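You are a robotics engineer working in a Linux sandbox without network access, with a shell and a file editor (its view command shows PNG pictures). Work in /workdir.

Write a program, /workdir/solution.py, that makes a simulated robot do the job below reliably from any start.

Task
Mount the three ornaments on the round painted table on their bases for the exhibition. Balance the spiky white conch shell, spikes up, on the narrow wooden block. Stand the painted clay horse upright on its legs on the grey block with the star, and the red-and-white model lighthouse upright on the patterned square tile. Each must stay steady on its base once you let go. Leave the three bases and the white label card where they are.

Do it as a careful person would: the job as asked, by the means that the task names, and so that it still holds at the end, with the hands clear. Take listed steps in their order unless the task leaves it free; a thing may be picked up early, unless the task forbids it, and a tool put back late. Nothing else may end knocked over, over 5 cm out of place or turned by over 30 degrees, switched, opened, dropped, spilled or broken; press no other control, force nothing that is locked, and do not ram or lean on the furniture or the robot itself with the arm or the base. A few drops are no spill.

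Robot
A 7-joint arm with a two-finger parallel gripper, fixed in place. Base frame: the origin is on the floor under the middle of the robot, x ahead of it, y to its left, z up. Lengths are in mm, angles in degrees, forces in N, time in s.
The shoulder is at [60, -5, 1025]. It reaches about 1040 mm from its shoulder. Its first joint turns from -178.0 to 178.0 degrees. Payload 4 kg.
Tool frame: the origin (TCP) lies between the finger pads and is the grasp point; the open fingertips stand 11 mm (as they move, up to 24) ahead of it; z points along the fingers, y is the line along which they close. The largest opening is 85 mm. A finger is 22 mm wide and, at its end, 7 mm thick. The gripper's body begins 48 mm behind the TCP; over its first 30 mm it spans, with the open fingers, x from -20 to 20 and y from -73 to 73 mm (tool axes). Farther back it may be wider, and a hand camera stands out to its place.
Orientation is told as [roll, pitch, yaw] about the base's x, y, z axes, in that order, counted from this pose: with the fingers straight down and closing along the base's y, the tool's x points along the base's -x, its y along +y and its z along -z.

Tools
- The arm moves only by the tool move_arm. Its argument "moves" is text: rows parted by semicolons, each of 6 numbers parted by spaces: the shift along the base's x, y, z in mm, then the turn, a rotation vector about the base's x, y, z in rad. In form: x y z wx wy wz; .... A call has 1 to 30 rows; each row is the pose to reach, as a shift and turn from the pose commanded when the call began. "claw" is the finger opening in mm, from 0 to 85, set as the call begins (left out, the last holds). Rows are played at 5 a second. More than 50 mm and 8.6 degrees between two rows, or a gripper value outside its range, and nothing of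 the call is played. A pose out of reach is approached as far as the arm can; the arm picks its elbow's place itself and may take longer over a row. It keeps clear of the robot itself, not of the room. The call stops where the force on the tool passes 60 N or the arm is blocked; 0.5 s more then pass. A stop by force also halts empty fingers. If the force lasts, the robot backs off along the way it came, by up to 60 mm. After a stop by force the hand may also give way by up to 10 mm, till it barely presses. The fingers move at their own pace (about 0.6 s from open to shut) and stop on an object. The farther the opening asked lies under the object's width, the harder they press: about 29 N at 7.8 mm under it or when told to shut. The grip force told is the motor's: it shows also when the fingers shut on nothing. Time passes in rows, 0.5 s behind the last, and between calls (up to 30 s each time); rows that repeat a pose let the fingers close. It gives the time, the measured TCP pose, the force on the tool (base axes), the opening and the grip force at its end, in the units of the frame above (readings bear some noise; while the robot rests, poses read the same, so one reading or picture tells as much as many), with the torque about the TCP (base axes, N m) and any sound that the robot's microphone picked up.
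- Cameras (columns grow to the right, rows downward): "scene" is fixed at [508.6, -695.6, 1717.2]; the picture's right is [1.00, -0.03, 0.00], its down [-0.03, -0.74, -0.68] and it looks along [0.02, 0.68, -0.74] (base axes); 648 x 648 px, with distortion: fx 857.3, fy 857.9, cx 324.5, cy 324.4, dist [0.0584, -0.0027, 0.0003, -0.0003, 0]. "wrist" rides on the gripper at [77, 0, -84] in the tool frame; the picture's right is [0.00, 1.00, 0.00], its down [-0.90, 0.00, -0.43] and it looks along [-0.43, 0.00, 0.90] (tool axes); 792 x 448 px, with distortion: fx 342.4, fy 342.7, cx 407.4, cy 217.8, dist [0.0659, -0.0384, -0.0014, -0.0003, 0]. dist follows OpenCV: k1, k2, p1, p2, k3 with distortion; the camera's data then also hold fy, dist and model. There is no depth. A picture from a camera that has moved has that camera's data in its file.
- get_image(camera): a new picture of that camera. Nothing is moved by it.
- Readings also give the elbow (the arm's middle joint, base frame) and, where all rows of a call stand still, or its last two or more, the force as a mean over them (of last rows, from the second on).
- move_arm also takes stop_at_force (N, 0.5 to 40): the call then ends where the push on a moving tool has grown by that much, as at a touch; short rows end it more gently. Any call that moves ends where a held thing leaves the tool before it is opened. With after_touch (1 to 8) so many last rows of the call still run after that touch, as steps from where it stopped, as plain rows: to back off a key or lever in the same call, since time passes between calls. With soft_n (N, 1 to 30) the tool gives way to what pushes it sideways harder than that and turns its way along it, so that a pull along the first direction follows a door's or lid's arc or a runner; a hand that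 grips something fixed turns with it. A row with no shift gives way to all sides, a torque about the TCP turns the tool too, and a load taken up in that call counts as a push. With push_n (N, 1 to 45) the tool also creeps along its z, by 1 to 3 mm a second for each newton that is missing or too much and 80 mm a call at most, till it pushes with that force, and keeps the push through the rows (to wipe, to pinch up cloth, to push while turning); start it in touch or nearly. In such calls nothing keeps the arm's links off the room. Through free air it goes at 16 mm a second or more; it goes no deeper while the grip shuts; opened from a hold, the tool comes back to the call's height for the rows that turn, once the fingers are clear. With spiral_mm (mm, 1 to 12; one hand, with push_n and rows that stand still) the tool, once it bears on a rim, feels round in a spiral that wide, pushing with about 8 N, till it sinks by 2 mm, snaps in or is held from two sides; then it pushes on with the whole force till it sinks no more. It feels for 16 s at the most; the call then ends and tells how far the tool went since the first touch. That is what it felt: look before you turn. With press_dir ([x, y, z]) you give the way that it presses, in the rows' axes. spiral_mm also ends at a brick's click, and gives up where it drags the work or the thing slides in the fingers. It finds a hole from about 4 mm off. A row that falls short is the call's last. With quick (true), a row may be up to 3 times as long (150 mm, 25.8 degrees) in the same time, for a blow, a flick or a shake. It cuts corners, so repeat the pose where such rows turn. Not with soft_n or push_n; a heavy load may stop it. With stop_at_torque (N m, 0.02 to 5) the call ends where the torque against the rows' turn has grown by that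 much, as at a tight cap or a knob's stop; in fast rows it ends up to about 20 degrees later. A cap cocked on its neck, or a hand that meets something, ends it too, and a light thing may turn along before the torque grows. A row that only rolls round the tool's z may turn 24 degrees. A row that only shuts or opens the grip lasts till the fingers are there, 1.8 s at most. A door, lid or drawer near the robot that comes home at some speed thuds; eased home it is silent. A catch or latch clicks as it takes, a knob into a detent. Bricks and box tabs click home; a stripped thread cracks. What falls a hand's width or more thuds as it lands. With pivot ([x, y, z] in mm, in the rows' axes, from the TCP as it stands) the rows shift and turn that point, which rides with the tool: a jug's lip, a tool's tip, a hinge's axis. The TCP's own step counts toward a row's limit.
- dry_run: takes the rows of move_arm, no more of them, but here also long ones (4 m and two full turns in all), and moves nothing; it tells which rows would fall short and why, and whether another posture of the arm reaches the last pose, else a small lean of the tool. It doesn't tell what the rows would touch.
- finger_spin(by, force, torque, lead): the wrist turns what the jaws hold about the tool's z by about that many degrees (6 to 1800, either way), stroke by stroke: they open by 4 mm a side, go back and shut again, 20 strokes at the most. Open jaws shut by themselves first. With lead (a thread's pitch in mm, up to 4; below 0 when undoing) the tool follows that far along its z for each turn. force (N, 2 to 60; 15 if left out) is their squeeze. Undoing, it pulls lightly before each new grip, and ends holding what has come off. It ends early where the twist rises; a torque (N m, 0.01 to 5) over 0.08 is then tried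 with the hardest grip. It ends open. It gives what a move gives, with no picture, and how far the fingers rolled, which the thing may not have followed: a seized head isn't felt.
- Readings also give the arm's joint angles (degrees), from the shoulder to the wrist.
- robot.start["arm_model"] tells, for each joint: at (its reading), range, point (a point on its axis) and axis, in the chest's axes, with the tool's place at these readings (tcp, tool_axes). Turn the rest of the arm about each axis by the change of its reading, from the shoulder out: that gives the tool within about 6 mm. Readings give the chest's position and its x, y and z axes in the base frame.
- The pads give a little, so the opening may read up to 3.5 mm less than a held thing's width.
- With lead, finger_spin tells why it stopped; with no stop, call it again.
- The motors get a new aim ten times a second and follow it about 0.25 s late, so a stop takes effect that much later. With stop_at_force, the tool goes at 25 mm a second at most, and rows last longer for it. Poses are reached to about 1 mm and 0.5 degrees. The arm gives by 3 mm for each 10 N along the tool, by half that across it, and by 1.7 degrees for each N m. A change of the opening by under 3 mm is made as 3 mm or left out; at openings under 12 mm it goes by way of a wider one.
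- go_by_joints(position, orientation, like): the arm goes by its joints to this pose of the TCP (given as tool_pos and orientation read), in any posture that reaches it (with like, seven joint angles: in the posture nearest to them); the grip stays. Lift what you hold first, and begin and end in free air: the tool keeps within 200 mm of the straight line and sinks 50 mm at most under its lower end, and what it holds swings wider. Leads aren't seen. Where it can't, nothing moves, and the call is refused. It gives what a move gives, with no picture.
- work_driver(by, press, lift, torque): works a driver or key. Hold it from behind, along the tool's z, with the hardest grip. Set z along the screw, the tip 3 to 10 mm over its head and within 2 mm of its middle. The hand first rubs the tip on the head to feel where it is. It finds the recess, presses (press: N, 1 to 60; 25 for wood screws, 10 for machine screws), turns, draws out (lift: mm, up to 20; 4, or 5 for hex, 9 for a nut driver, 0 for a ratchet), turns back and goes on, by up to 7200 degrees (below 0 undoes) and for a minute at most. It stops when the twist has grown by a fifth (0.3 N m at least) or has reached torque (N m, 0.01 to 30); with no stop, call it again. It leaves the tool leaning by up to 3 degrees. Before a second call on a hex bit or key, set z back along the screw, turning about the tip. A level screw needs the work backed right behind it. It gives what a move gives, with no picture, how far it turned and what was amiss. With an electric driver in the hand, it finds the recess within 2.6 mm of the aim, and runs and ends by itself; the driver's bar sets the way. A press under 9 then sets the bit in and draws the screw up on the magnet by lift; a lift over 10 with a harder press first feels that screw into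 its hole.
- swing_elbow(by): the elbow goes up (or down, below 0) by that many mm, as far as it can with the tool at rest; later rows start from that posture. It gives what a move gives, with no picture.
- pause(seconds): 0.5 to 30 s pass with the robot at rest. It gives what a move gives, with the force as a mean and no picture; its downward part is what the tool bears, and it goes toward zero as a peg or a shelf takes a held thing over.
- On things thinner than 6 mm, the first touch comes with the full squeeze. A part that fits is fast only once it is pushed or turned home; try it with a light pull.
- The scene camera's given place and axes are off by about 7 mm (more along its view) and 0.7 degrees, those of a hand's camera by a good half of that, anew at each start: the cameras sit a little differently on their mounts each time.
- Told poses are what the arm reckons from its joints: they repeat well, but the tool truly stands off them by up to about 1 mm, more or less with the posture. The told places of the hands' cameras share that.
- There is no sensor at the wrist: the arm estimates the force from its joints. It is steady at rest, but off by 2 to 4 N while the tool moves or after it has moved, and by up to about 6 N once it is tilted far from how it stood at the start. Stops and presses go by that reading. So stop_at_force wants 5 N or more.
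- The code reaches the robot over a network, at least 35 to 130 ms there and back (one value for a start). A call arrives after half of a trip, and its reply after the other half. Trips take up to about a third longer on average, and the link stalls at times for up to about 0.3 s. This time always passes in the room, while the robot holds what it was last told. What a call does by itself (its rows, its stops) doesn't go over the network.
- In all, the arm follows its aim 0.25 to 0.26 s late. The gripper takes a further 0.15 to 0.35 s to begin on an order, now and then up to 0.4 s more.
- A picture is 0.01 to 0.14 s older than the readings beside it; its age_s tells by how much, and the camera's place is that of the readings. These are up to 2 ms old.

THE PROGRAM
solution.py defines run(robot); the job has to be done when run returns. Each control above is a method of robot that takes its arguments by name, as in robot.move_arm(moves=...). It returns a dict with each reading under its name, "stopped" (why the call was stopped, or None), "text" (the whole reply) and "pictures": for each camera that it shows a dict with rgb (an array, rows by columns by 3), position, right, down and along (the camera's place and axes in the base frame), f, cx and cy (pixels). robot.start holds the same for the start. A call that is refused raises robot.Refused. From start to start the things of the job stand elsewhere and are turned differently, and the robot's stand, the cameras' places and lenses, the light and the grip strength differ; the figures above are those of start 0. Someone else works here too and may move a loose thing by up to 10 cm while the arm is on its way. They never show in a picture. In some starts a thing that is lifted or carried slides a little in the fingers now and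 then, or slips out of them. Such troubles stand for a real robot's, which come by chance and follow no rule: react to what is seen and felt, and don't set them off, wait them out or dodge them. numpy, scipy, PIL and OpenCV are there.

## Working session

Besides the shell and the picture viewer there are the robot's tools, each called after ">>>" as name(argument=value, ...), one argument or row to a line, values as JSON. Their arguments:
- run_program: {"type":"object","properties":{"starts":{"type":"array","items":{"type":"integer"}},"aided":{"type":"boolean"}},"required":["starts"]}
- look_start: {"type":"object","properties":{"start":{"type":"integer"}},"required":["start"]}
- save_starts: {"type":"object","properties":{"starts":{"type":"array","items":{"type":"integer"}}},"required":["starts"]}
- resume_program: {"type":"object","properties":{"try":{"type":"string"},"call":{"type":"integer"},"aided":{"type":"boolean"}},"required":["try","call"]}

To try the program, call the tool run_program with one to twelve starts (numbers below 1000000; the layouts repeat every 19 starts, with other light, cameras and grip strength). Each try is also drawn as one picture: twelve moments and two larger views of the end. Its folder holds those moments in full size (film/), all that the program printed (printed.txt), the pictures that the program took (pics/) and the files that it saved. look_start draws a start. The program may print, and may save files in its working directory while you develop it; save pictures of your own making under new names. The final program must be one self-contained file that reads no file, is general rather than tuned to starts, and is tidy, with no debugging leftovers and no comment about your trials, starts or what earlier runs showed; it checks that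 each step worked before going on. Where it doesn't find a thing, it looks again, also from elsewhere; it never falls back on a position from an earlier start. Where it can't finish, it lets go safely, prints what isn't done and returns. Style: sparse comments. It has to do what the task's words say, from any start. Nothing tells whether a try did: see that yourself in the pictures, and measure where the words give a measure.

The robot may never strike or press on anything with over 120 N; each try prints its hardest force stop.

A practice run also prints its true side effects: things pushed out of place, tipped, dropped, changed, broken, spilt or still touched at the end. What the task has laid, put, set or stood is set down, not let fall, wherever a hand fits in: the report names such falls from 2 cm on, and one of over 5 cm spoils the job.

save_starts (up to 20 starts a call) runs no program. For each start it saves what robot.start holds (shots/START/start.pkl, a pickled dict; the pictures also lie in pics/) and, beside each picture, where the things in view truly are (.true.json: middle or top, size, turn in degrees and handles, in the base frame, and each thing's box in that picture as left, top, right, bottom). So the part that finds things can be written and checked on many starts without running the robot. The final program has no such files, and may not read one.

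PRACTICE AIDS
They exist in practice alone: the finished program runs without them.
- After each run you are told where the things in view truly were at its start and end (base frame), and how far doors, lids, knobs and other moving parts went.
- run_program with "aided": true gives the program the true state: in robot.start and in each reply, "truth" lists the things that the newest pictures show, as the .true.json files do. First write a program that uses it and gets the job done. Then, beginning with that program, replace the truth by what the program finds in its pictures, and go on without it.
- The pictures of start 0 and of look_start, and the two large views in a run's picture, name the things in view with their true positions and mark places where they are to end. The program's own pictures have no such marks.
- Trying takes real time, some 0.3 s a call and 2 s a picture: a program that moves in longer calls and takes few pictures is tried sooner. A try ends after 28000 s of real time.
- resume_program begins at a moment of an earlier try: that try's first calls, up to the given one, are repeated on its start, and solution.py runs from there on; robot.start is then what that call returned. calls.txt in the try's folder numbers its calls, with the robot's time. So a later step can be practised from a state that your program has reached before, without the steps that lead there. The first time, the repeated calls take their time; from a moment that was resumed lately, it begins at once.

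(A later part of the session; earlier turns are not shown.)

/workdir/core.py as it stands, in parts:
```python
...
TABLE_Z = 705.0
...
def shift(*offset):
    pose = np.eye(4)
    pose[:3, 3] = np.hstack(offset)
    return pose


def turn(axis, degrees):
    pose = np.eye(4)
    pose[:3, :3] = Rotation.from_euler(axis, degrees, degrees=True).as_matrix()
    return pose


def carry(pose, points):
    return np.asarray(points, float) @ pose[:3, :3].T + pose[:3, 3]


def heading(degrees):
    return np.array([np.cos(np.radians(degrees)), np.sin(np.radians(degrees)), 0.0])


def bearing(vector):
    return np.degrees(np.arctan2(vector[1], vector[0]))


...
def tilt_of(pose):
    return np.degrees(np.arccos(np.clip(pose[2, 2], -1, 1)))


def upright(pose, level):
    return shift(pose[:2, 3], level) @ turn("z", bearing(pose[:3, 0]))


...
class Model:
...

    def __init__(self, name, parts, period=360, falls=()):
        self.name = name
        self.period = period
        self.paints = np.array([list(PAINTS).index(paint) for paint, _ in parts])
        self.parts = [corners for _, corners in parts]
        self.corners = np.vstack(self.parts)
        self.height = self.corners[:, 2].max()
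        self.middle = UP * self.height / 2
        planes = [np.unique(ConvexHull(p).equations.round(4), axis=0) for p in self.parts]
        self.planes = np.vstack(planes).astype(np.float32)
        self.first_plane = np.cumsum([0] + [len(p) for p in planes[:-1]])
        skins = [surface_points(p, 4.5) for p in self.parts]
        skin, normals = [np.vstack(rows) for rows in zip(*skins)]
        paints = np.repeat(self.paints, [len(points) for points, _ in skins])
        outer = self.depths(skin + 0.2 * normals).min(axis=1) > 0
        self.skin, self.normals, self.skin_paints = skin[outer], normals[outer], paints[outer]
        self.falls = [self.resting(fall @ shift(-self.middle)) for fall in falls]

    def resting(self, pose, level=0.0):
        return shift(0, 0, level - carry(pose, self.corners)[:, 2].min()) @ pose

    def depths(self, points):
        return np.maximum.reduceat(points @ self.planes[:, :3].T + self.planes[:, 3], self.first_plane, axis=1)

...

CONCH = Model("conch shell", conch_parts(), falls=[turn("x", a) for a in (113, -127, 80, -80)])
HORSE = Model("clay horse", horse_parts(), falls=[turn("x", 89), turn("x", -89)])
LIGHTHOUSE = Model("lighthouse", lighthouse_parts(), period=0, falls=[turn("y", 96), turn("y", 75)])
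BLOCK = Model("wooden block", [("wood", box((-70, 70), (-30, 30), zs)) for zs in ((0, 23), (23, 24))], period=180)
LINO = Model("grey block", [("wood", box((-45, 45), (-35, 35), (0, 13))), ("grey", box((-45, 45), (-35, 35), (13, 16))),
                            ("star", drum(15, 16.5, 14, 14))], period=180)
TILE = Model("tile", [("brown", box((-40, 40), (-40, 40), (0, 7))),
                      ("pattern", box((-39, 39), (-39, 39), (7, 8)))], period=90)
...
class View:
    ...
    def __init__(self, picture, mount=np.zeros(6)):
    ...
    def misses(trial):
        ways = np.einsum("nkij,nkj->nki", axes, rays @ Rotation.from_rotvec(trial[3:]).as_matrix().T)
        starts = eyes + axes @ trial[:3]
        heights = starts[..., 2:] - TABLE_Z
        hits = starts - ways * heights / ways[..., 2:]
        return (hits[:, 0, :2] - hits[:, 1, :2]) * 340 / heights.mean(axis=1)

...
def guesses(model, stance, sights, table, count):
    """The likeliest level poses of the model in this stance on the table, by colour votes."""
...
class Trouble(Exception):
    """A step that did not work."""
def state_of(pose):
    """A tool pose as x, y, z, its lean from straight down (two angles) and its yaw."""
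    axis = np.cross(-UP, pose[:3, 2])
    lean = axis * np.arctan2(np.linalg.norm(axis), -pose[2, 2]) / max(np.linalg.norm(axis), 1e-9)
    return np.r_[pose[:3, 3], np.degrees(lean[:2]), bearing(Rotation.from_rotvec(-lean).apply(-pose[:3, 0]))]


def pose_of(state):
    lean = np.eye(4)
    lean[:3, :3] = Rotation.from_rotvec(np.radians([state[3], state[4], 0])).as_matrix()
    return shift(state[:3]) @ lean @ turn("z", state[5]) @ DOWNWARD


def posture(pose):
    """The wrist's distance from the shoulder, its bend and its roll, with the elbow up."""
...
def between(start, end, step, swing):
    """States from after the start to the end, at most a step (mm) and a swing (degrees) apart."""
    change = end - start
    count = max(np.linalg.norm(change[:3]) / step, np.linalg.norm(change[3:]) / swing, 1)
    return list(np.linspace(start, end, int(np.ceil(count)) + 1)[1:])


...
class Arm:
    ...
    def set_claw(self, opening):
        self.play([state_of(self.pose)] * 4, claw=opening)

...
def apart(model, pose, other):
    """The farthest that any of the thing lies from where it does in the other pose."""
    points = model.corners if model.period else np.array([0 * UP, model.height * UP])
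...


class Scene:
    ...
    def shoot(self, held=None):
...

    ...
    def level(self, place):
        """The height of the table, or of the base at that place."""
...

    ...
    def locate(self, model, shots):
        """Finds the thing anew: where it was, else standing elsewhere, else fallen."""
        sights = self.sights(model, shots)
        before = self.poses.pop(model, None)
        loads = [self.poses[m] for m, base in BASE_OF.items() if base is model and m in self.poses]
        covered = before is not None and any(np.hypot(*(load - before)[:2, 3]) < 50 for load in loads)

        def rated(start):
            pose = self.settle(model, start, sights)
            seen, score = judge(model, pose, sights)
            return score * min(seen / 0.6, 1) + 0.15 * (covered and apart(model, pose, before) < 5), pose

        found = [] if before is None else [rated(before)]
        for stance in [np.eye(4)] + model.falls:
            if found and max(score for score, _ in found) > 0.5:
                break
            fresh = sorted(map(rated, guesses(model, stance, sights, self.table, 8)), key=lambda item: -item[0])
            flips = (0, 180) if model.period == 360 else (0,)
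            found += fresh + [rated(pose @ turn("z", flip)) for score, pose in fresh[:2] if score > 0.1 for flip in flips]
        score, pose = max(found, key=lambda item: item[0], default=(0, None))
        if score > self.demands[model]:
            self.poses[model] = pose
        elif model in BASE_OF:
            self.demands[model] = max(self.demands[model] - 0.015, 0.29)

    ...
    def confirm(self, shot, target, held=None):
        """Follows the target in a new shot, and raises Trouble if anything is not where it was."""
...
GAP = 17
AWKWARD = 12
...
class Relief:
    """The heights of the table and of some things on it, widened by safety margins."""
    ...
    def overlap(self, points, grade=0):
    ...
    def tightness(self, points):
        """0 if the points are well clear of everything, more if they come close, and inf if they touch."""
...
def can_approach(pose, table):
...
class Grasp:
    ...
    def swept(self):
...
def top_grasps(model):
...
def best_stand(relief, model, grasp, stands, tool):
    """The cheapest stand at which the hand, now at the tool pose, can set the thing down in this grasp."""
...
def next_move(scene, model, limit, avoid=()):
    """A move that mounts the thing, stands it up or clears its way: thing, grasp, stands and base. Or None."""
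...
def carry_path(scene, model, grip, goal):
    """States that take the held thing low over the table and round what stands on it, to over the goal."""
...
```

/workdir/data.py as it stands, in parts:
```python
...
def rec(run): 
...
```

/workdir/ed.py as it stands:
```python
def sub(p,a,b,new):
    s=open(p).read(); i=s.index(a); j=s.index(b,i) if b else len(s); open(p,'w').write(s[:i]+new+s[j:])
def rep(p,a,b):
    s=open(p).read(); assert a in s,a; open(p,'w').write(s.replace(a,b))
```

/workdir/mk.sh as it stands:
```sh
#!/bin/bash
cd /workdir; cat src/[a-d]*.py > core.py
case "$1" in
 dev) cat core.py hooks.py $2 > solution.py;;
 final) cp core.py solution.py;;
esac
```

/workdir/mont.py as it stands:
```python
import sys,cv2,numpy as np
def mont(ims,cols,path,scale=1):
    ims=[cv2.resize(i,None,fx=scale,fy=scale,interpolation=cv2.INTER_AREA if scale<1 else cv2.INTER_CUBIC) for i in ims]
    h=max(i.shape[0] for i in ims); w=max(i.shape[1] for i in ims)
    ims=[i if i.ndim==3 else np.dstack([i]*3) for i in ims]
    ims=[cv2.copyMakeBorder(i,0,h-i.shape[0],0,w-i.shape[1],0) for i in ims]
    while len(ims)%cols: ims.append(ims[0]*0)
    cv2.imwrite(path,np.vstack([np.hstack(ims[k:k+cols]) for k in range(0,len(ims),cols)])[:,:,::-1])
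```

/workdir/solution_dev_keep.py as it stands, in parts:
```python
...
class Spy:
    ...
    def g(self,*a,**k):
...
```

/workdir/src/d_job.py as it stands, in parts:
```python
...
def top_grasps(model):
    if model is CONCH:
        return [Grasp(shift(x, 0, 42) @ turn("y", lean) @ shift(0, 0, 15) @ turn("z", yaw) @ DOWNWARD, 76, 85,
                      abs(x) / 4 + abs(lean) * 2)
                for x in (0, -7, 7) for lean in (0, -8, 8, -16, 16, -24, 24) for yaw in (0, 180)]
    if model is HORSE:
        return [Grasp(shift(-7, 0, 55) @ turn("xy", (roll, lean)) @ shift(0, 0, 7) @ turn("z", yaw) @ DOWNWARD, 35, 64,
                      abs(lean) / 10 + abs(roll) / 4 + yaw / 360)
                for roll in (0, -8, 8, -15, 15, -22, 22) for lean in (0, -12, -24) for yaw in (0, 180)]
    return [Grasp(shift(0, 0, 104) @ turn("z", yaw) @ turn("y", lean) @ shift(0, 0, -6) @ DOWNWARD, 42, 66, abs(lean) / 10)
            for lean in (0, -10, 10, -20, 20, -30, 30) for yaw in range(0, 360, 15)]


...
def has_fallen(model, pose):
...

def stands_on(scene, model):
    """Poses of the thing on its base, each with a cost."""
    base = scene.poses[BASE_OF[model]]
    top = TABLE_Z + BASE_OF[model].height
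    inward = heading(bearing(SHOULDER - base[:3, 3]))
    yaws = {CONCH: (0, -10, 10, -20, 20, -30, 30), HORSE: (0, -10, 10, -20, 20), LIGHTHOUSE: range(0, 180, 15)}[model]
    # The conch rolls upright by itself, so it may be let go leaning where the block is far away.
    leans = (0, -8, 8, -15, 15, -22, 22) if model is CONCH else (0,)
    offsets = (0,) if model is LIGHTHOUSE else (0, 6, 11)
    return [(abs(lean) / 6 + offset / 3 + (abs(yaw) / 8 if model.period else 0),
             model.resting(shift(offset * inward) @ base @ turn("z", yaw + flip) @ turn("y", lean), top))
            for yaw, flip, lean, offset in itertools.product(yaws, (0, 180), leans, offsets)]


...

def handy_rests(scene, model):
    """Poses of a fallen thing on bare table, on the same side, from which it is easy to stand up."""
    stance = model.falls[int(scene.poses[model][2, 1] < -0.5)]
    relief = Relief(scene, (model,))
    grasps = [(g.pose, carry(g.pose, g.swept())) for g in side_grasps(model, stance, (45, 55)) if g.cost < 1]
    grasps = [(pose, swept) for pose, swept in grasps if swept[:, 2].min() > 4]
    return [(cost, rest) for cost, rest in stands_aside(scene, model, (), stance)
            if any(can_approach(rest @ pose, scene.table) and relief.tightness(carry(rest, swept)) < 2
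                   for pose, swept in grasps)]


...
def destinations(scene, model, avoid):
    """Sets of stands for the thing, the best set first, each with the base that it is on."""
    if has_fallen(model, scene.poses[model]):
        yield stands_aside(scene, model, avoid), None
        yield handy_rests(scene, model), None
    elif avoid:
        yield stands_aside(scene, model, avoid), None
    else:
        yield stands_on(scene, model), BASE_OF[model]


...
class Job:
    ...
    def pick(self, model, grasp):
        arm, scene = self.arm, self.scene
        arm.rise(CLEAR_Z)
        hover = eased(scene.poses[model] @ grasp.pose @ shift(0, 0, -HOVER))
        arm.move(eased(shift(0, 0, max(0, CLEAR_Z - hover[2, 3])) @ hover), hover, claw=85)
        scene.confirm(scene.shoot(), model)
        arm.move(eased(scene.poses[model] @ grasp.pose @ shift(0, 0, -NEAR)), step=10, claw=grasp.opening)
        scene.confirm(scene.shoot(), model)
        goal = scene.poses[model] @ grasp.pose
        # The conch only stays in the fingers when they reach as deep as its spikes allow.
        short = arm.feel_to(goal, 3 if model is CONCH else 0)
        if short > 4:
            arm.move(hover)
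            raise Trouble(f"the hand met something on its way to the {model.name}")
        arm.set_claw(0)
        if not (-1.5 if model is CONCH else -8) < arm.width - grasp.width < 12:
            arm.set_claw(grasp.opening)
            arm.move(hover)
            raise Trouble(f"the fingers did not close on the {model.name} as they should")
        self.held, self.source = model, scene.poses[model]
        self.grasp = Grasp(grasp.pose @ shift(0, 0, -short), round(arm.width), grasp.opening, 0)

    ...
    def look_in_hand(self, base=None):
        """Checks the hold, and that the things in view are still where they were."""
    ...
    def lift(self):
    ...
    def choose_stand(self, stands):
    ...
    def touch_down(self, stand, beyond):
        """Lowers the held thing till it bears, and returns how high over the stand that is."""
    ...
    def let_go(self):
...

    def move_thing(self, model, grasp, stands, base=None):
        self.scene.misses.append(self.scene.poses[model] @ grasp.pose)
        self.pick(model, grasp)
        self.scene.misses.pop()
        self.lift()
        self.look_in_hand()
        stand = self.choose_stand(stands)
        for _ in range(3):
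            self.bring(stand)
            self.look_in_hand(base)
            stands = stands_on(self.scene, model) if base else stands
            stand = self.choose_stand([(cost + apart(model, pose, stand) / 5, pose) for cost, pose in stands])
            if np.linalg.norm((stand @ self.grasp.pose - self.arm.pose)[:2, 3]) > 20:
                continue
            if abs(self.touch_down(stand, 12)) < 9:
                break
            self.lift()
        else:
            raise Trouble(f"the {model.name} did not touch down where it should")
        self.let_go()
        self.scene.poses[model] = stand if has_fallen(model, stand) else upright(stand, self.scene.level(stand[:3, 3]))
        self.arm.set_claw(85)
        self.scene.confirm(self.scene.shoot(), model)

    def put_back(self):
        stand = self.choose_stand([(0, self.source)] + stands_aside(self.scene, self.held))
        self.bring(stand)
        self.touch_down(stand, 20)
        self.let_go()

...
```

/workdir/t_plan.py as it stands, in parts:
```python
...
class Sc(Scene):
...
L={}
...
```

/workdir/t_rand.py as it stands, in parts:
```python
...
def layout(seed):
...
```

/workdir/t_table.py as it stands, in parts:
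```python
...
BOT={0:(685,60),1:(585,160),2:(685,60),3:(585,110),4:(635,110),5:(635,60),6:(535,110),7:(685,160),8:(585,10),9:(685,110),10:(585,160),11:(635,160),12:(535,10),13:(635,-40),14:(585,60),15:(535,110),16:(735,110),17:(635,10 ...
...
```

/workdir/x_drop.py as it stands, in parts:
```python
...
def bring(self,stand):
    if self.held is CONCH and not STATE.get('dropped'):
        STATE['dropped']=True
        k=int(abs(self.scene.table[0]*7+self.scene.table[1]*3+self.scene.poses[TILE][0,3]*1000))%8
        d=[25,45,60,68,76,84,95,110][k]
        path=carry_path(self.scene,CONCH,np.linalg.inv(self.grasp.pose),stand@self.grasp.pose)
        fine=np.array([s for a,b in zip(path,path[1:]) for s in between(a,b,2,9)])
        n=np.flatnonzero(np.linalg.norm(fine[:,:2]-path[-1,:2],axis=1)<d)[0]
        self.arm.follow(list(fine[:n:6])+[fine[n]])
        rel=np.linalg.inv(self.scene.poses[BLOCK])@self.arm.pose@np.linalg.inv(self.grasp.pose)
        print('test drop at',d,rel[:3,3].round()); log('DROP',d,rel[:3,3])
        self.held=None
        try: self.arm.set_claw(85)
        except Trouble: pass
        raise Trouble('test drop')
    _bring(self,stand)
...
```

```bash
cd /workdir && export OMP_NUM_THREADS=1 OPENBLAS_NUM_THREADS=1 && python3 - <<'E'
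from ed import *
rep('src/c_scene.py','''        found = [] if before is None else [rated(before)]
''','''        def with_lookalikes(starts):
            fits = sorted(map(rated, starts), key=lambda item: -item[0])
            return fits + [rated(pose @ change) for score, pose in fits[:2] if score > 0.1 for change in model.lookalikes]

        found = [] if before is None else with_lookalikes([before])
''')
sub('src/c_scene.py','            fresh = sorted(','        score, pose = max(found, key=lambda item: item[0], default','''            found += with_lookalikes(guesses(model, stance, sights, self.table, 8))
''')
rep('src/a_models.py','''    def __init__(self, name, parts, period=360, falls=()):''','''    def __init__(self, name, parts, period=360, falls=(), lookalikes=()):''')
rep('src/a_models.py','''        self.falls = [self.resting(fall @ shift(-self.middle)) for fall in falls]
''','''        self.falls = [self.resting(fall @ shift(-self.middle)) for fall in falls]
        self.lookalikes = [shift(self.middle) @ change @ shift(-self.middle) for change in (np.eye(4), *lookalikes)]
''')
rep('src/a_models.py','''falls=[turn("x", a) for a in (113, -127, 80, -80)])''','''falls=[turn("x", a) for a in (113, -127, 80, -80)],
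              lookalikes=[turn("z", 180)] + [turn("y", a) for a in (-38, -20, 20, 38)])''')
rep('src/a_models.py','''falls=[turn("x", 89), turn("x", -89)])''','''falls=[turn("x", 89), turn("x", -89)], lookalikes=[turn("z", 180)])''')
E
./mk.sh; cat > t_haz.py <<'E'
import sys,core
src=open('core.py').read()
for a,b in zip(sys.argv[1::2],sys.argv[2::2]):
    assert a in src,a; src=src.replace(a,b)
exec(src,core.__dict__)
from t_plan import *
import t_rand
import multiprocessing as mp
def hazard(sc,path,grip):
    fine=np.array([s for a,b in zip(path,path[1:]) for s in between(a,b,2,2)]); low=CONCH.skin[CONCH.skin[:,2]<45]; h=0;n=0;high=0
    for s,t in zip(fine,fine[1:]):
        p=pose_of(s)@grip; w=carry(p,low); g=np.zeros(len(w))
        for b in (BLOCK,LINO,TILE):
            ins=b.depths(carry(np.linalg.inv(sc.poses[b]),np.c_[w[:,:2],np.full(len(w),708.)])).min(1)<0; g[ins]=b.height
        k=np.argmax(g-w[:,2]); d=max(np.linalg.norm((t-s)[:3]),np.linalg.norm((t-s)[3:])); n+=d
        high+=d*(w[k,2]-705-g[k]>30)
        if abs(low[k,1])>7: h+=d*(g[k]/24)**2
    return h,n,high
def one(k):
    cv2.setNumThreads(0)
    sc=Sc(L[k],np.r_[BOT[k],TABLE_Z]) if k<19 else t_rand.layout(k)
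    mv=next_move(sc,CONCH,AWKWARD)
    if not mv or mv[0] is not CONCH: return np.nan,np.nan,np.nan
    m,grasp,stands=mv[:3]
    tool=sc.poses[m]@grasp.pose; c,st=best_stand(Relief(sc,(m,)),m,grasp,stands,tool); goal=st@grasp.pose
    sc.arm.pose=shift(0,0,GAP)@tool; sc.arm.joints=[0]*6+[posture(tool)[2]]; sc.arm.width=grasp.width
    grip=np.linalg.inv(grasp.pose)
    return hazard(sc,carry_path(sc,m,grip,goal),grip)
with mp.Pool(2) as p: R=np.array(p.map(one,range(50),1))
print(np.nan_to_num(R[:19,0],nan=-1).round().astype(int),np.nanmean(R[:19],0),np.nanmean(R[19:],0))
E
time python3 t_haz.py; python3 t_haz.py "steps / 4" "steps / 1.5";  python3 t_haz.py "steps / 4" "steps / 1.5" "box((-25, 0, 25), (-20, 20), (0,))" "np.vstack([box((-25, 0, 25), (-14, 14), (0,)), box((-20, 0, 20), (-27, 27), (0,))])"
```

```text
[32  6  6  6  6 32  6  6  8  7  4  2  8 -1  6 22 27  7 16] [ 11.39 230.87  20.95] [ 13.62 226.32  16.75]
[32  6  6  6  6 32  6  6  8  7  4  2  8 -1  6 28 27  7 16] [ 11.72 232.97  20.76] [ 12.02 234.05  17.06]
[34  6  6  6  6 32  6  7  8  7  7  2  8 -1  8 23 27  7 18] [ 12.05 230.69  24.56] [ 13.71 229.22  17.54]
real	0m13.262s
user	0m24.942s
sys	0m0.167s
```

```bash
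cd /workdir && export OMP_NUM_THREADS=1 OPENBLAS_NUM_THREADS=1 && sed -i 's#steps / 4#steps / 2#' src/d_job.py && ./mk.sh && time python3 t_loc.py && sed -i 's/d=\[25,45,60,68,76,84,95,110\]\[k\]/d=[64,68,72,68,76,84,80,74][k]/' x_drop.py && ./mk.sh dev x_drop.py
```

```text
012_start0 -10 light 1 97/96 0.58 | clay  1 84/84 0.66 | conch 3 0/0 0.59 7 18s
012_start0 -5 light 1 97/96 0.59 | clay  1 84/84 0.66 | conch 2 0/0 0.59 7 18s
012_start3 -10 light 0 97/96 0.64 | clay  1 88/88 0.68 | conch 2 90/90 0.73 7 24s
012_start3 -5 light 0 97/96 0.62 | clay  1 88/88 0.67 | conch 2 89/90 0.73 7 23s
012_start8 -10 light 1 97/96 0.64 | clay  1 90/90 0.66 | conch 2 127/127 0.69 6 23s
012_start8 -5 light 1 97/96 0.63 | clay  1 90/90 0.67 | conch 2 127/127 0.71 7 23s
012_start10 -10 light 1 96/96 0.64 | clay  1 90/90 0.71 | conch 2 56/56 0.74 7 34s
012_start10 -5 light 1 96/96 0.64 | clay  1 91/90 0.69 | conch 1 55/56 0.74 7 34s
012_start12 -10 light 1 97/96 0.65 | clay  1 89/89 0.69 | conch 2 126/127 0.71 6 25s
012_start12 -5 light 1 97/96 0.64 | clay  1 89/89 0.67 | conch 2 126/127 0.71 6 23s
012_start17 -10 light 0 71/71 0.62 | clay  1 90/90 0.70 | conch 3 122/113 0.68 7 22s
012_start17 -5 light 0 71/71 0.60 | clay  2 90/90 0.69 | conch 2 114/113 0.71 7 24s
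011_start3 0 light 1 0/0 0.63 | clay  1 0/0 0.59 | conch 2 0/0 0.57 7 17s
011_start38 7 light 2 0/0 0.59 | clay  2 0/0 0.53 | conch 2 0/0 0.58 7 14s
011_start51 31 light 1 0/0 0.65 | clay  1 0/0 0.55 | conch 1 0/0 0.62 7 14s
011_start39 0 light 1 0/0 0.62 | clay  1 0/0 0.51 | conch 3 0/0 0.51 7 16s
011_start54 0 light 2 0/0 0.71 | clay  2 0/0 0.60 | conch 2 0/0 0.63 7 17s
real	3m8.581s
user	6m10.742s
sys	0m0.576s
```

>>> run_program(
  starts=[4,8,1,7,11,14],
  aided=true,
)

```text
start 4: the program ran to its end; ended at 137 s after 59 calls; force stops 0; side effects: none; picture: runs/026_start4/film.png
truly, at the start (base frame, mm): clay horse middle [544.0, 231.0, 760.0], turned 10.0 degrees; lino block middle [629.0, 93.0, 713.0], turned -62.0 degrees; small model lighthouse middle [484.0, 137.0, 772.0], turned -162.0 degrees; painted tile middle [665.0, 246.0, 709.0], turned 81.0 degrees; conch shell middle [535.0, -10.0, 757.0], turned -180.0 degrees; wooden plaque middle [720.0, -10.0, 717.0], turned -90.0 degrees
truly, at the end (base frame, mm): clay horse middle [544.0, 231.0, 760.0], turned 10.0 degrees; lino block middle [629.0, 93.0, 713.0], turned -62.0 degrees; small model lighthouse middle [484.0, 137.0, 772.0], turned -162.0 degrees; painted tile middle [665.0, 246.0, 709.0], turned 81.0 degrees; conch shell middle [717.0, -10.0, 781.0], turned -179.0 degrees; wooden plaque middle [721.0, -10.0, 717.0], turned -90.0 degrees; exhibit label middle [790.0, 170.0, 724.0], turned -110.0 degrees
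test drop at 64 [-62.  -0.  41.]
Looking again: test drop.
Not mounted: clay horse, lighthouse.

start 8: the program ran to its end; ended at 145 s after 61 calls; force stops 0; side effects: none; picture: runs/026_start8/film.png
truly, at the start (base frame, mm): clay horse middle [504.0, 156.0, 760.0], turned 150.0 degrees; lino block middle [509.0, 7.0, 713.0], turned 165.0 degrees; small model lighthouse middle [410.0, -13.0, 772.0], turned -92.0 degrees; painted tile middle [632.0, 182.0, 709.0], turned -156.0 degrees; conch shell middle [485.0, -110.0, 757.0], turned 180.0 degrees; wooden plaque middle [725.0, -75.0, 717.0], turned 106.0 degrees; patchwork cushion middle [428.0, -437.0, 541.0]
truly, at the end (base frame, mm): clay horse middle [504.0, 156.0, 760.0], turned 150.0 degrees; lino block middle [509.0, 7.0, 713.0], turned 165.0 degrees; small model lighthouse middle [410.0, -13.0, 772.0], turned -92.0 degrees; painted tile middle [632.0, 182.0, 709.0], turned -156.0 degrees; conch shell middle [724.0, -76.0, 781.0], turned -165.0 degrees; wooden plaque middle [726.0, -75.0, 717.0], turned 105.0 degrees; exhibit label middle [740.0, 70.0, 724.0], turned -110.0 degrees
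test drop at 84 [-81.  17.  40.]
Looking again: test drop.
Looking again: the conch shell is not where it was.
Not mounted: clay horse, lighthouse.

start 1: the program ran to its end; ended at 121 s after 52 calls; force stops 0; side effects: conch tipped; picture: runs/026_start1/film.png
truly, at the start (base frame, mm): clay horse middle [422.0, 239.0, 760.0], turned 119.0 degrees; lino block middle [577.0, 156.0, 713.0], turned -153.0 degrees; small model lighthouse middle [454.0, 131.0, 772.0], turned -150.0 degrees; painted tile middle [606.0, 316.0, 709.0], turned -110.0 degrees; conch shell middle [485.0, 40.0, 757.0], turned 180.0 degrees; wooden plaque middle [670.0, 40.0, 717.0], turned -90.0 degrees
truly, at the end (base frame, mm): clay horse middle [422.0, 239.0, 760.0], turned 119.0 degrees; lino block middle [577.0, 156.0, 713.0], turned -153.0 degrees; small model lighthouse middle [454.0, 131.0, 772.0], turned -150.0 degrees; painted tile middle [606.0, 316.0, 709.0], turned -110.0 degrees; conch shell middle [561.0, 39.0, 765.0], turned -180.0 degrees; wooden plaque middle [670.0, 40.0, 717.0], turned -90.0 degrees; exhibit label middle [740.0, 220.0, 724.0], turned -110.0 degrees
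test drop at 64 [-64.  -0.  40.]
Looking again: test drop.
Looking again: the conch shell is out of the hand's reach.
Looking again: the conch shell is out of the hand's reach.
Not mounted: conch shell, clay horse, lighthouse.

start 7: the program ran to its end; ended at 143 s after 60 calls; force stops 0; side effects: none; picture: runs/026_start7/film.png
truly, at the start (base frame, mm): clay horse middle [605.0, 278.0, 760.0], turned 174.0 degrees; lino block middle [754.0, 150.0, 713.0], turned -167.0 degrees; small model lighthouse middle [559.0, 187.0, 772.0], turned 178.0 degrees; painted tile middle [726.0, 319.0, 709.0], turned 120.0 degrees; conch shell middle [527.0, 88.0, 757.0], turned 174.0 degrees; wooden plaque middle [770.0, 40.0, 717.0], turned -90.0 degrees; decorated bottle middle [530.0, 670.0, 1087.0], turned -140.0 degrees
truly, at the end (base frame, mm): clay horse middle [605.0, 278.0, 760.0], turned 174.0 degrees; lino block middle [754.0, 150.0, 713.0], turned -167.0 degrees; small model lighthouse middle [559.0, 187.0, 772.0], turned 178.0 degrees; painted tile middle [726.0, 319.0, 709.0], turned 120.0 degrees; conch shell middle [771.0, 44.0, 781.0], turned 2.0 degrees; wooden plaque middle [774.0, 39.0, 717.0], turned -90.0 degrees; exhibit label middle [840.0, 220.0, 724.0], turned -110.0 degrees
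truly, parts that move: near radiator valve turns from 0 (shut) to 180 (open) degrees: 0 at the start, 0 to 0 on the way, 0 at the end
test drop at 68 [-67.   0.  41.]
Looking again: test drop.
Looking again: the conch shell is not where it was.
Not mounted: clay horse, lighthouse.

start 11: the program ran to its end; ended at 151 s after 61 calls; force stops 0; side effects: none; picture: runs/026_start11/film.png
truly, at the start (base frame, mm): clay horse middle [733.0, 339.0, 760.0], turned 98.0 degrees; lino block middle [582.0, 210.0, 713.0], turned 113.0 degrees; small model lighthouse middle [524.0, 312.0, 772.0], turned 12.0 degrees; painted tile middle [650.0, 337.0, 709.0], turned -179.0 degrees; conch shell middle [595.0, 61.0, 757.0], turned -2.0 degrees; wooden plaque middle [786.0, 96.0, 717.0], turned -83.0 degrees; patchwork cushion middle [478.0, -287.0, 541.0]
truly, at the end (base frame, mm): clay horse middle [733.0, 339.0, 760.0], turned 98.0 degrees; lino block middle [582.0, 210.0, 713.0], turned 113.0 degrees; small model lighthouse middle [524.0, 312.0, 772.0], turned 12.0 degrees; painted tile middle [650.0, 337.0, 709.0], turned -179.0 degrees; conch shell middle [781.0, 94.0, 781.0], turned -173.0 degrees; wooden plaque middle [786.0, 96.0, 717.0], turned -83.0 degrees; exhibit label middle [790.0, 220.0, 724.0], turned -110.0 degrees
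test drop at 72 [-72.  -0.  42.]
Looking again: test drop.
Not mounted: clay horse, lighthouse.

start 14: the program ran to its end; ended at 229 s after 103 calls; force stops 0; side effects: none; picture: runs/026_start14/film.png
truly, at the start (base frame, mm): clay horse middle [503.0, 181.0, 760.0], turned 145.0 degrees; lino block middle [640.0, 90.0, 713.0], turned -32.0 degrees; small model lighthouse middle [485.0, 88.0, 772.0], turned 80.0 degrees; painted tile middle [640.0, 220.0, 709.0], turned 180.0 degrees; conch shell middle [488.0, -23.0, 757.0], turned 166.0 degrees; wooden plaque middle [751.0, -22.0, 717.0], turned -95.0 degrees; exhibit label middle [740.0, 120.0, 724.0], turned -110.0 degrees
truly, at the end (base frame, mm): clay horse middle [503.0, 181.0, 760.0], turned 145.0 degrees; lino block middle [640.0, 90.0, 713.0], turned -32.0 degrees; small model lighthouse middle [485.0, 88.0, 772.0], turned 80.0 degrees; painted tile middle [640.0, 220.0, 709.0], turned 180.0 degrees; conch shell middle [756.0, -23.0, 781.0], turned -6.0 degrees; wooden plaque middle [758.0, -24.0, 717.0], turned -96.0 degrees; exhibit label middle [740.0, 120.0, 724.0], turned -110.0 degrees
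test drop at 76 [75.  7. 40.]
Looking again: test drop.
Looking again: the ornament slipped out of the fingers.
Looking again: the ornament slipped out of the fingers.
Not mounted: clay horse, lighthouse.
```

```bash
cd /workdir && export OMP_NUM_THREADS=1 OPENBLAS_NUM_THREADS=1 && for s in 1 14 7; do echo == $s; grep -E "DROP|TROUBLE| S conch| T conch| H conch|short|left the" runs/026_start$s/log.txt | cut -c1-190 | sed -n '/DROP/,$p'; done; cat > t_p2.py <<'E'
from data import *
R=rec('026_start1'); sc=Sc(R[-1]); sc.misses=[]; p=sc.poses[CONCH]; print(tilt_of(p),p)
rel=Relief(sc,(CONCH,))
for g in top_grasps(CONCH):
    t=p@g.pose
    if abs(g.pose[0,3])<20 and g.cost%1==0: print(g.cost,state_of(t),np.round(posture(t)),can_approach(t,sc.table),rel.tightness(carry(t,g.swept())),[rel.overlap(carry(t,g.swept()),k).round(1) for k in range(3)])
E
python3 t_p2.py
```

```text
== 1
63 DROP 64 [-63.9  -0.1  40.4]
65 TROUBLE test drop
81 S conch shell [ 564.4   39.    -1.9 -179.9   37.7] [4.77, 0.64] true [561.0, 39.0] -27.0 -180.0 38
81 TROUBLE the conch shell is out of the hand's reach
104 S conch shell [ 564.5   39.3   -1.8 -179.9   37.6] [4.08, 0.63] true [561.0, 39.0] -27.0 -180.0 38
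104 TROUBLE the conch shell is out of the hand's reach
121 S conch shell [ 564.1   39.    -1.9 -179.9   37.6] [4.78, 0.61] true [561.0, 39.0] -27.0 -180.0 38
== 14
64 DROP 76 [75.1  7.4 40.3]
66 TROUBLE test drop
83 S conch shell [644.4 -20.   -1.7 174.7  37.4] [4.98, 0.64] true [642.0, -18.0] -27.0 175.0 38
99 T conch shell [644.3 -19.8  -1.7 174.7  37.4] true [642.0, -18.0] -27.0 175.0 38
102 T conch shell [644.9 -20.   -1.7 174.9  37.4] true [642.0, -18.0] -27.0 175.0 38
107 short 1.3
110 H conch shell d [-0.9 -1.  13.1] [-1.5  3.8  1.1] [0.96, 0.5] [647.8 -20.4   0.4 174.5  41.6] true [645.0, -17.0] -27.0 174.0 39
113  .42 {} [644.8, -19.6, 819.7] [0.0, 13.7, 175.5] F [-1.5, -1.0, 3.1] w 29.6 21.9 J [-2 42  0 91  1 33 -4] stopped in row 3: the held thing left the tool; the commanded pose is 
113 TROUBLE the ornament slipped out of the fingers
115 TROUBLE the conch shell slipped out of the fingers
132 S conch shell [648.2 -20.2  -1.8 173.7  37.4] [4.81, 0.65] true [646.0, -18.0] -27.0 174.0 38
143 T conch shell [648.4 -20.2  -1.8 173.7  37.4] true [646.0, -18.0] -27.0 174.0 38
145 T conch shell [648.9 -20.1  -1.8 173.7  37.4] true [646.0, -18.0] -27.0 174.0 38
151 short 1.5
154  .62 {} [648.1, -19.9, 789.6] [-0.7, 13.7, 173.9] F [-1.9, -0.7, 2.6] w 60.3 21.3 J [ 0 45  2 91 -3 30 -2] stopped in row 4: the held thing left the tool; the commanded pose is 
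154 TROUBLE the ornament slipped out of the fingers
156 TROUBLE the conch shell slipped out of the fingers
174 S conch shell [649.6 -21.2  -1.8 172.7  37.5] [5.0, 0.63] true [647.0, -18.0] -27.0 173.0 38
183 T conch shell [650.1 -21.1  -1.8 172.6  37.5] true [647.0, -18.0] -27.0 173.0 38
185 T conch shell [649.9 -21.   -1.8 172.7  37.5] true [647.0, -18.0] -27.0 173.0 38
192 short 0.8
196 H conch shell d [-0.4 -3.4  6.5] [-4.8 -0.9  0.2] [0.96, 0.65] [652.4 -20.2   9.  175.1  37.3] true [649.0, -16.0] -20.0 175.0 38
205 H conch shell d [ 0.9 -0.2  1. ] [-1.   1.8  0. ] [0.97, 0.6] [753.4 -23.8  38.6  -5.8   2.1] true [756.0, -24.0] 39.0 -6.0 2
208 short -1.0
214 T conch shell [753.2 -23.3  24.   -5.6   0. ] true [756.0, -23.0] 24.0 -6.0 0
228 S conch shell [753.4 -23.8  24.   -5.7   0. ] [2.77, 0.62] true [756.0, -23.0] 24.0 -6.0 0
== 7
63 DROP 68 [-66.9   0.1  41.1]
65 TROUBLE test drop
84 S conch shell [666.3  48.6  -1.9 177.6  38.8] [4.68, 0.61] true [663.0, 49.0] -28.0 178.0 39
99 T conch shell [667.1  48.6  -1.9 177.5  38.8] true [663.0, 49.0] -28.0 178.0 39
101 T conch shell [667.4  48.8  -1.9 177.5  38.8] true [663.0, 49.0] -28.0 178.0 39
106 short 1.8
110 H conch shell d [-0.  -3.6  6.1] [-4.   3.   1.6] [0.96, 0.55] [669.2  50.6   8.4 178.1  41.6] true [665.0, 53.0] -21.0 -179.0 40
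119 H conch shell d [0. 0. 0.] [-0. -0.  0.] [0.96, 0.25] [768.8  38.5  41.    0.1   0.2] true [771.0, 38.0] 36.0 2.0 4
123 short 2.0
129 TROUBLE the conch shell is not where it was
143 S conch shell [768.9  44.   24.    2.4   0. ] [3.55, 0.64] true [771.0, 44.0] 24.0 2.0 0
37.623161281610145 [[ -0.79   0.01  -0.61 592.55]
 [ -0.    -1.    -0.02  39.74]
 [ -0.61  -0.01   0.79 722.98]
 [  0.     0.     0.     1.  ]]
0.0 [ 557.76   38.77  768.12    1.05  -37.61 -179.6 ] [312.  34. 179.] False 0 [np.float64(-30.5), np.float64(-39.0), np.float64(-44.3)]
0.0 [557.76  38.77 768.12   1.05 -37.61   0.4 ] [312.  34.  -1.] False 0 [np.float64(-30.9), np.float64(-41.0), np.float64(-44.3)]
16.0 [ 559.51   38.78  769.28    1.    -29.61 -179.54] [ 349.   16. -178.] False 0 [np.float64(-41.6), np.float64(-45.7), np.float64(-45.7)]
16.0 [559.51  38.78 769.28   1.   -29.61   0.46] [349.  16.   2.] False 0 [np.float64(-37.2), np.float64(-45.7), np.float64(-45.7)]
16.0 [ 556.2    38.77  766.73    1.08  -45.61 -179.66] [281.  54. 178.] False 0 [np.float64(-7.0), np.float64(-10.8), np.float64(-19.4)]
16.0 [556.2   38.77 766.73   1.08 -45.61   0.34] [281.  54.  -2.] False 0 [np.float64(-1.7), np.float64(-12.1), np.float64(-19.9)]
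32.0 [ 561.39   38.79  770.19    0.94  -21.61 -179.49] [391.   1. -59.] False 0 [np.float64(-41.3), np.float64(-47.1), np.float64(-47.1)]
32.0 [561.39  38.79 770.19   0.94 -21.61   0.51] [391.   1. 121.] False 0 [np.float64(-38.0), np.float64(-47.1), np.float64(-47.1)]
32.0 [ 554.84   38.78  765.14    1.11  -53.61 -179.72] [260.  74. 176.] False inf [np.float64(20.8), np.float64(13.9), np.float64(4.4)]
32.0 [554.84  38.78 765.14   1.11 -53.61   0.28] [260.  74.  -4.] False inf [np.float64(20.8), np.float64(13.0), np.float64(9.2)]
48.0 [ 563.39   38.8   770.82    0.87  -13.61 -179.44] [435.  16.  -6.] False 0 [np.float64(-42.1), np.float64(-48.6), np.float64(-48.6)]
48.0 [563.39  38.8  770.82   0.87 -13.61   0.56] [435.  16. 174.] False 0 [np.float64(-38.7), np.float64(-48.6), np.float64(-48.6)]
48.0 [ 553.72   38.79  763.37    1.12  -61.61 -179.79] [252.  94. 174.] False inf [np.float64(37.6), np.float64(35.1), np.float64(28.7)]
48.0 [553.72  38.79 763.37   1.12 -61.61   0.21] [252.  94.  -6.] False inf [np.float64(36.0), np.float64(35.1), np.float64(24.8)]
```

```bash
cd /workdir && for s in 4 8 11 14 7; do echo == $s; sed -n '/DROP/,$p' runs/026_start$s/log.txt | grep -E "'claw': 0| H conch| S conch|short" | cut -c1-170; done
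```

```text
== 4
82 S conch shell [ 613.4   -7.2    0.8 -176.4   30.9] [4.83, 0.66] true [609.0, -8.0] -23.0 -176.0 31
106 short -2.5
108  .39 {'claw': 0} [617.7, -7.6, 771.9] [-0.7, 15.2, -176.4] F [0.1, 0.8, 3.6] w 76.0 29.8 J [ -8  45  -9 100  12  21  -4] 
109 H conch shell d [ 0.1  0.  -0.8] [ 0.  -0.3  0.9] [0.95, 0.61] [ 613.3   -7.5   17.8 -177.6   31. ] true [608.0, -9.0] -7.0 -177.0 31
112 H conch shell d [ 0.2 -0.1 -1.3] [0.  0.1 0.9] [0.94, 0.63] [717.3  -9.5  42.9 179.1   7.8] true [714.0, -9.0] 33.0 180.0 8
115 short 2.0
137 S conch shell [ 719.1   -9.8   24.  -178.8    0. ] [4.55, 0.67] true [717.0, -10.0] 24.0 -179.0 0
== 8
84 S conch shell [ 614.2  -76.5    1.  -167.7   29.2] [4.99, 0.69] true [610.0, -79.0] -22.0 -168.0 29
113 short -1.3
115  .41 {'claw': 0} [607.9, -79.8, 767.3] [0.3, -37.1, 12.8] F [-2.7, -2.8, 0.2] w 75.8 37.5 J [-51  60 -49 118 -43 -23 -90] 
116 H conch shell d [0.5 0.2 1. ] [ 0.1  0.7 -0.4] [0.94, 0.58] [ 615.4  -75.5   17.8 -166.7   28.4] true [610.0, -79.0] -4.0 -168.0 29
121 H conch shell d [-0.6  0.2  2.3] [ 0.1  1.3 -0.2] [0.94, 0.32] [ 726.9  -75.1   37.6 -164.5    1.3] true [724.0, -76.0] 40.0 -165.0 0
125 short -2.0
145 S conch shell [ 725.2  -75.8   24.  -165.2    0. ] [4.48, 0.7] true [724.0, -76.0] 24.0 -165.0 0
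== 11
82 S conch shell [670.5  61.7  -1.9  39.3  37.2] [5.0, 0.67] true [672.0, 56.0] -27.0 39.0 38
111 short -1.5
113  .40 {'claw': 0} [670.8, 55.9, 767.8] [-1.4, -37.3, 39.5] F [0.2, -0.7, 2.7] w 75.9 21.6 J [ -2  50   8 103 -96  31 -47] 
115 H conch shell d [0.4 0.5 3.7] [-0.9  2.  -0.3] [0.96, 0.57] [672.8  65.2  11.4  39.6  35.2] true [672.0, 57.0] -12.0 40.0 36
125 H conch shell d [-1.6 -0.4 -0.1] [-0.5 -0.1  0.2] [0.96, 0.59] [ 777.4   93.8   41.4 -173.7    8. ] true [775.0, 94.0] 36.0 -173.0 7
128 short -0.3
151 S conch shell [ 781.3   92.9   24.  -172.4    0. ] [3.33, 0.67] true [781.0, 94.0] 24.0 -173.0 0
== 14
83 S conch shell [644.4 -20.   -1.7 174.7  37.4] [4.98, 0.64] true [642.0, -18.0] -27.0 175.0 38
107 short 1.3
109  .39 {'claw': 0} [644.6, -19.1, 773.5] [-0.7, 13.5, 175.0] F [-1.7, -0.7, 4.8] w 74.7 21.8 J [-2 47  0 92  1 27 -4] 
110 H conch shell d [-0.9 -1.  13.1] [-1.5  3.8  1.1] [0.96, 0.5] [647.8 -20.4   0.4 174.5  41.6] true [645.0, -17.0] -27.0 174.0 39
132 S conch shell [648.2 -20.2  -1.8 173.7  37.4] [4.81, 0.65] true [646.0, -18.0] -27.0 174.0 38
151 short 1.5
152  .61 {'claw': 0} [648.6, -19.8, 774.0] [-0.7, 13.9, 173.8] F [-0.9, -1.1, 4.6] w 74.7 21.5 J [ 0 47  2 92 -3 27 -2] 
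174 S conch shell [649.6 -21.2  -1.8 172.7  37.5] [5.0, 0.63] true [647.0, -18.0] -27.0 173.0 38
192 short 0.8
194  .82 {'claw': 0} [650.3, -19.8, 774.1] [-0.5, 14.1, 172.9] F [-2.0, -0.1, 5.4] w 74.7 21.3 J [ 1 47  4 92 -5 27 -2] 
196 H conch shell d [-0.4 -3.4  6.5] [-4.8 -0.9  0.2] [0.96, 0.65] [652.4 -20.2   9.  175.1  37.3] true [649.0, -16.0] -20.0 175.0 38
205 H conch shell d [ 0.9 -0.2  1. ] [-1.   1.8  0. ] [0.97, 0.6] [753.4 -23.8  38.6  -5.8   2.1] true [756.0, -24.0] 39.0 -6.0 2
208 short -1.0
228 S conch shell [753.4 -23.8  24.   -5.7   0. ] [2.77, 0.62] true [756.0, -23.0] 24.0 -6.0 0
== 7
84 S conch shell [666.3  48.6  -1.9 177.6  38.8] [4.68, 0.61] true [663.0, 49.0] -28.0 178.0 39
106 short 1.8
108  .39 {'claw': 0} [666.1, 49.0, 773.9] [-1.8, 14.7, 178.7] F [-1.1, 0.1, 3.5] w 75.2 29.2 J [ 7 48  5 89 -9 28  2] 
110 H conch shell d [-0.  -3.6  6.1] [-4.   3.   1.6] [0.96, 0.55] [669.2  50.6   8.4 178.1  41.6] true [665.0, 53.0] -21.0 -179.0 40
119 H conch shell d [0. 0. 0.] [-0. -0.  0.] [0.96, 0.25] [768.8  38.5  41.    0.1   0.2] true [771.0, 38.0] 36.0 2.0 4
123 short 2.0
143 S conch shell [768.9  44.   24.    2.4   0. ] [3.55, 0.64] true [771.0, 44.0] 24.0 2.0 0
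```

```bash
cd /workdir && export OMP_NUM_THREADS=1 OPENBLAS_NUM_THREADS=1 && python3 - <<'E'
from ed import *
p='src/d_job.py'
rep(p,'for x in (0, -7, 7) for lean in (0, -8, 8, -16, 16, -24, 24) for yaw in (0, 180)]','for x in (0, -7, 7) for lean in range(-32, 33, 8) for yaw in (0, 180)]')
rep(p,'''def stands_on(scene, model):''','''def is_leaning(model, pose):
    return model is CONCH and tilt_of(pose) > 15


def stands_on(scene, model):''')
rep(p,'''def handy_rests(scene, model):''','''def stands_downhill(pose):
    """Level poses on the table just beside a leaning thing."""
    return [(abs(swerve) / 30, upright(shift(60 * heading(bearing(pose[:3, 2]) + swerve)) @ pose, TABLE_Z))
            for swerve in range(-180, 180, 20)]


def handy_rests(scene, model):''')
rep(p,'''    elif avoid:
''','''    elif is_leaning(model, scene.poses[model]):
        yield stands_downhill(scene.poses[model]), None
    elif avoid:
''')
sub(p,'    def move_thing(self','    def put_back(self):','''    def carry_over(self, stands, base):
        """Carries the held thing to one of the stands till it bears there, and returns that stand."""
        self.lift()
        self.look_in_hand()
        stand = self.choose_stand(stands)
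        for _ in range(3):
            self.bring(stand)
            self.look_in_hand(base)
            stands = stands_on(self.scene, self.held) if base else stands
            stand = self.choose_stand([(cost + apart(self.held, pose, stand) / 5, pose) for cost, pose in stands])
            if np.linalg.norm((stand @ self.grasp.pose - self.arm.pose)[:2, 3]) > 20:
                continue
            if abs(self.touch_down(stand, 12)) < 9:
                return stand
            self.lift()
        raise Trouble(f"the {self.held.name} did not touch down where it should")

    def move_thing(self, model, grasp, stands, base):
        scene = self.scene
        scene.misses.append(scene.poses[model] @ grasp.pose)
        self.pick(model, grasp)
        scene.misses.pop()
        if is_leaning(model, self.source):
            stand = self.choose_stand(stands)
            self.touch_down(stand, 8)
        else:
            stand = self.carry_over(stands, base)
        self.let_go()
        scene.poses[model] = stand if has_fallen(model, stand) else upright(stand, scene.level(stand[:3, 3]))
        self.arm.set_claw(85)
        scene.confirm(scene.shoot(), model)

''')
rep(p,'''        if not (-1.5 if model is CONCH else -8) < arm.width - grasp.width < 12:''','''        shrink = 1.5 if model is CONCH and not is_leaning(model, scene.poses[model]) else 8
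        if not -shrink < arm.width - grasp.width < 12:''')
E
sed -i 's/d=\[64,68,72,68,76,84,80,74\]\[k\]/d=[64,68,72,68,76,84,80,74][k]/; s/CONCH:6/CONCH:3/' x_drop.py; ./mk.sh dev x_drop.py; cat > t_p2.py <<'E'
from data import *
for s in (1,4,8,11,14,7):
    R=rec(f'026_start{s}')
    for r in R:
        if CONCH in r['poses'] and tilt_of(r['poses'][CONCH])>15 and not r['held']: break
    sc=Sc(r); sc.misses=[]; p=sc.poses[CONCH]
    mv=next_move(sc,CONCH,AWKWARD) or next_move(sc,CONCH,np.inf)
    m,g,st,b=mv; c,stand=best_stand(Relief(sc,(m,)),m,g,st,p@g.pose)
    print(s,m.name,g.cost,state_of(p@g.pose),np.round(posture(p@g.pose)),round(c,1),state_of(stand@g.pose),np.round(posture(stand@g.pose)))
E
python3 t_p2.py
```

```text
1 conch shell 64.0 [ 565.4    38.7   771.08    0.51   -5.65 -179.61] [480.  31.  -5.] 0.0 [ 540.49   38.23  759.72   -0.03   32.   -179.95] [646.  88.  -3.]
4 conch shell 33.75 [ 616.51   -7.89  774.12    1.32  -14.85 -176.29] [480.  21.   9.] 0.1 [ 587.16  -10.14  761.42   -0.99   15.97 -176.45] [613.  70.   3.]
8 conch shell 16.0 [605.69 -80.34 767.7    8.17 -36.25  12.32] [382.  25. -18.] 1.3 [573.94 -87.56 761.85   1.7   -7.82  12.26] [ 483.   29. -151.]
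11 conch shell 0.0 [667.73  53.1  767.88  22.97 -29.22  39.09] [464.  25. -47.] 1.0 [647.63  37.3  762.     0.    -0.    39.33] [ 591.   51. -145.]
14 conch shell 48.0 [643.38 -18.84 770.83  -0.88 -13.42 174.91] [514.  27.  -5.] 0.0 [618.59 -16.84 760.7    2.22  23.9  174.7 ] [685.  91.  -3.]
7 conch shell 48.0 [665.15  48.07 771.06   1.39 -14.78 178.7 ] [530.  28.  -6.] 2.2 [641.38  47.55 760.7    1.02  23.98 177.55] [709.  98.  -6.]
```

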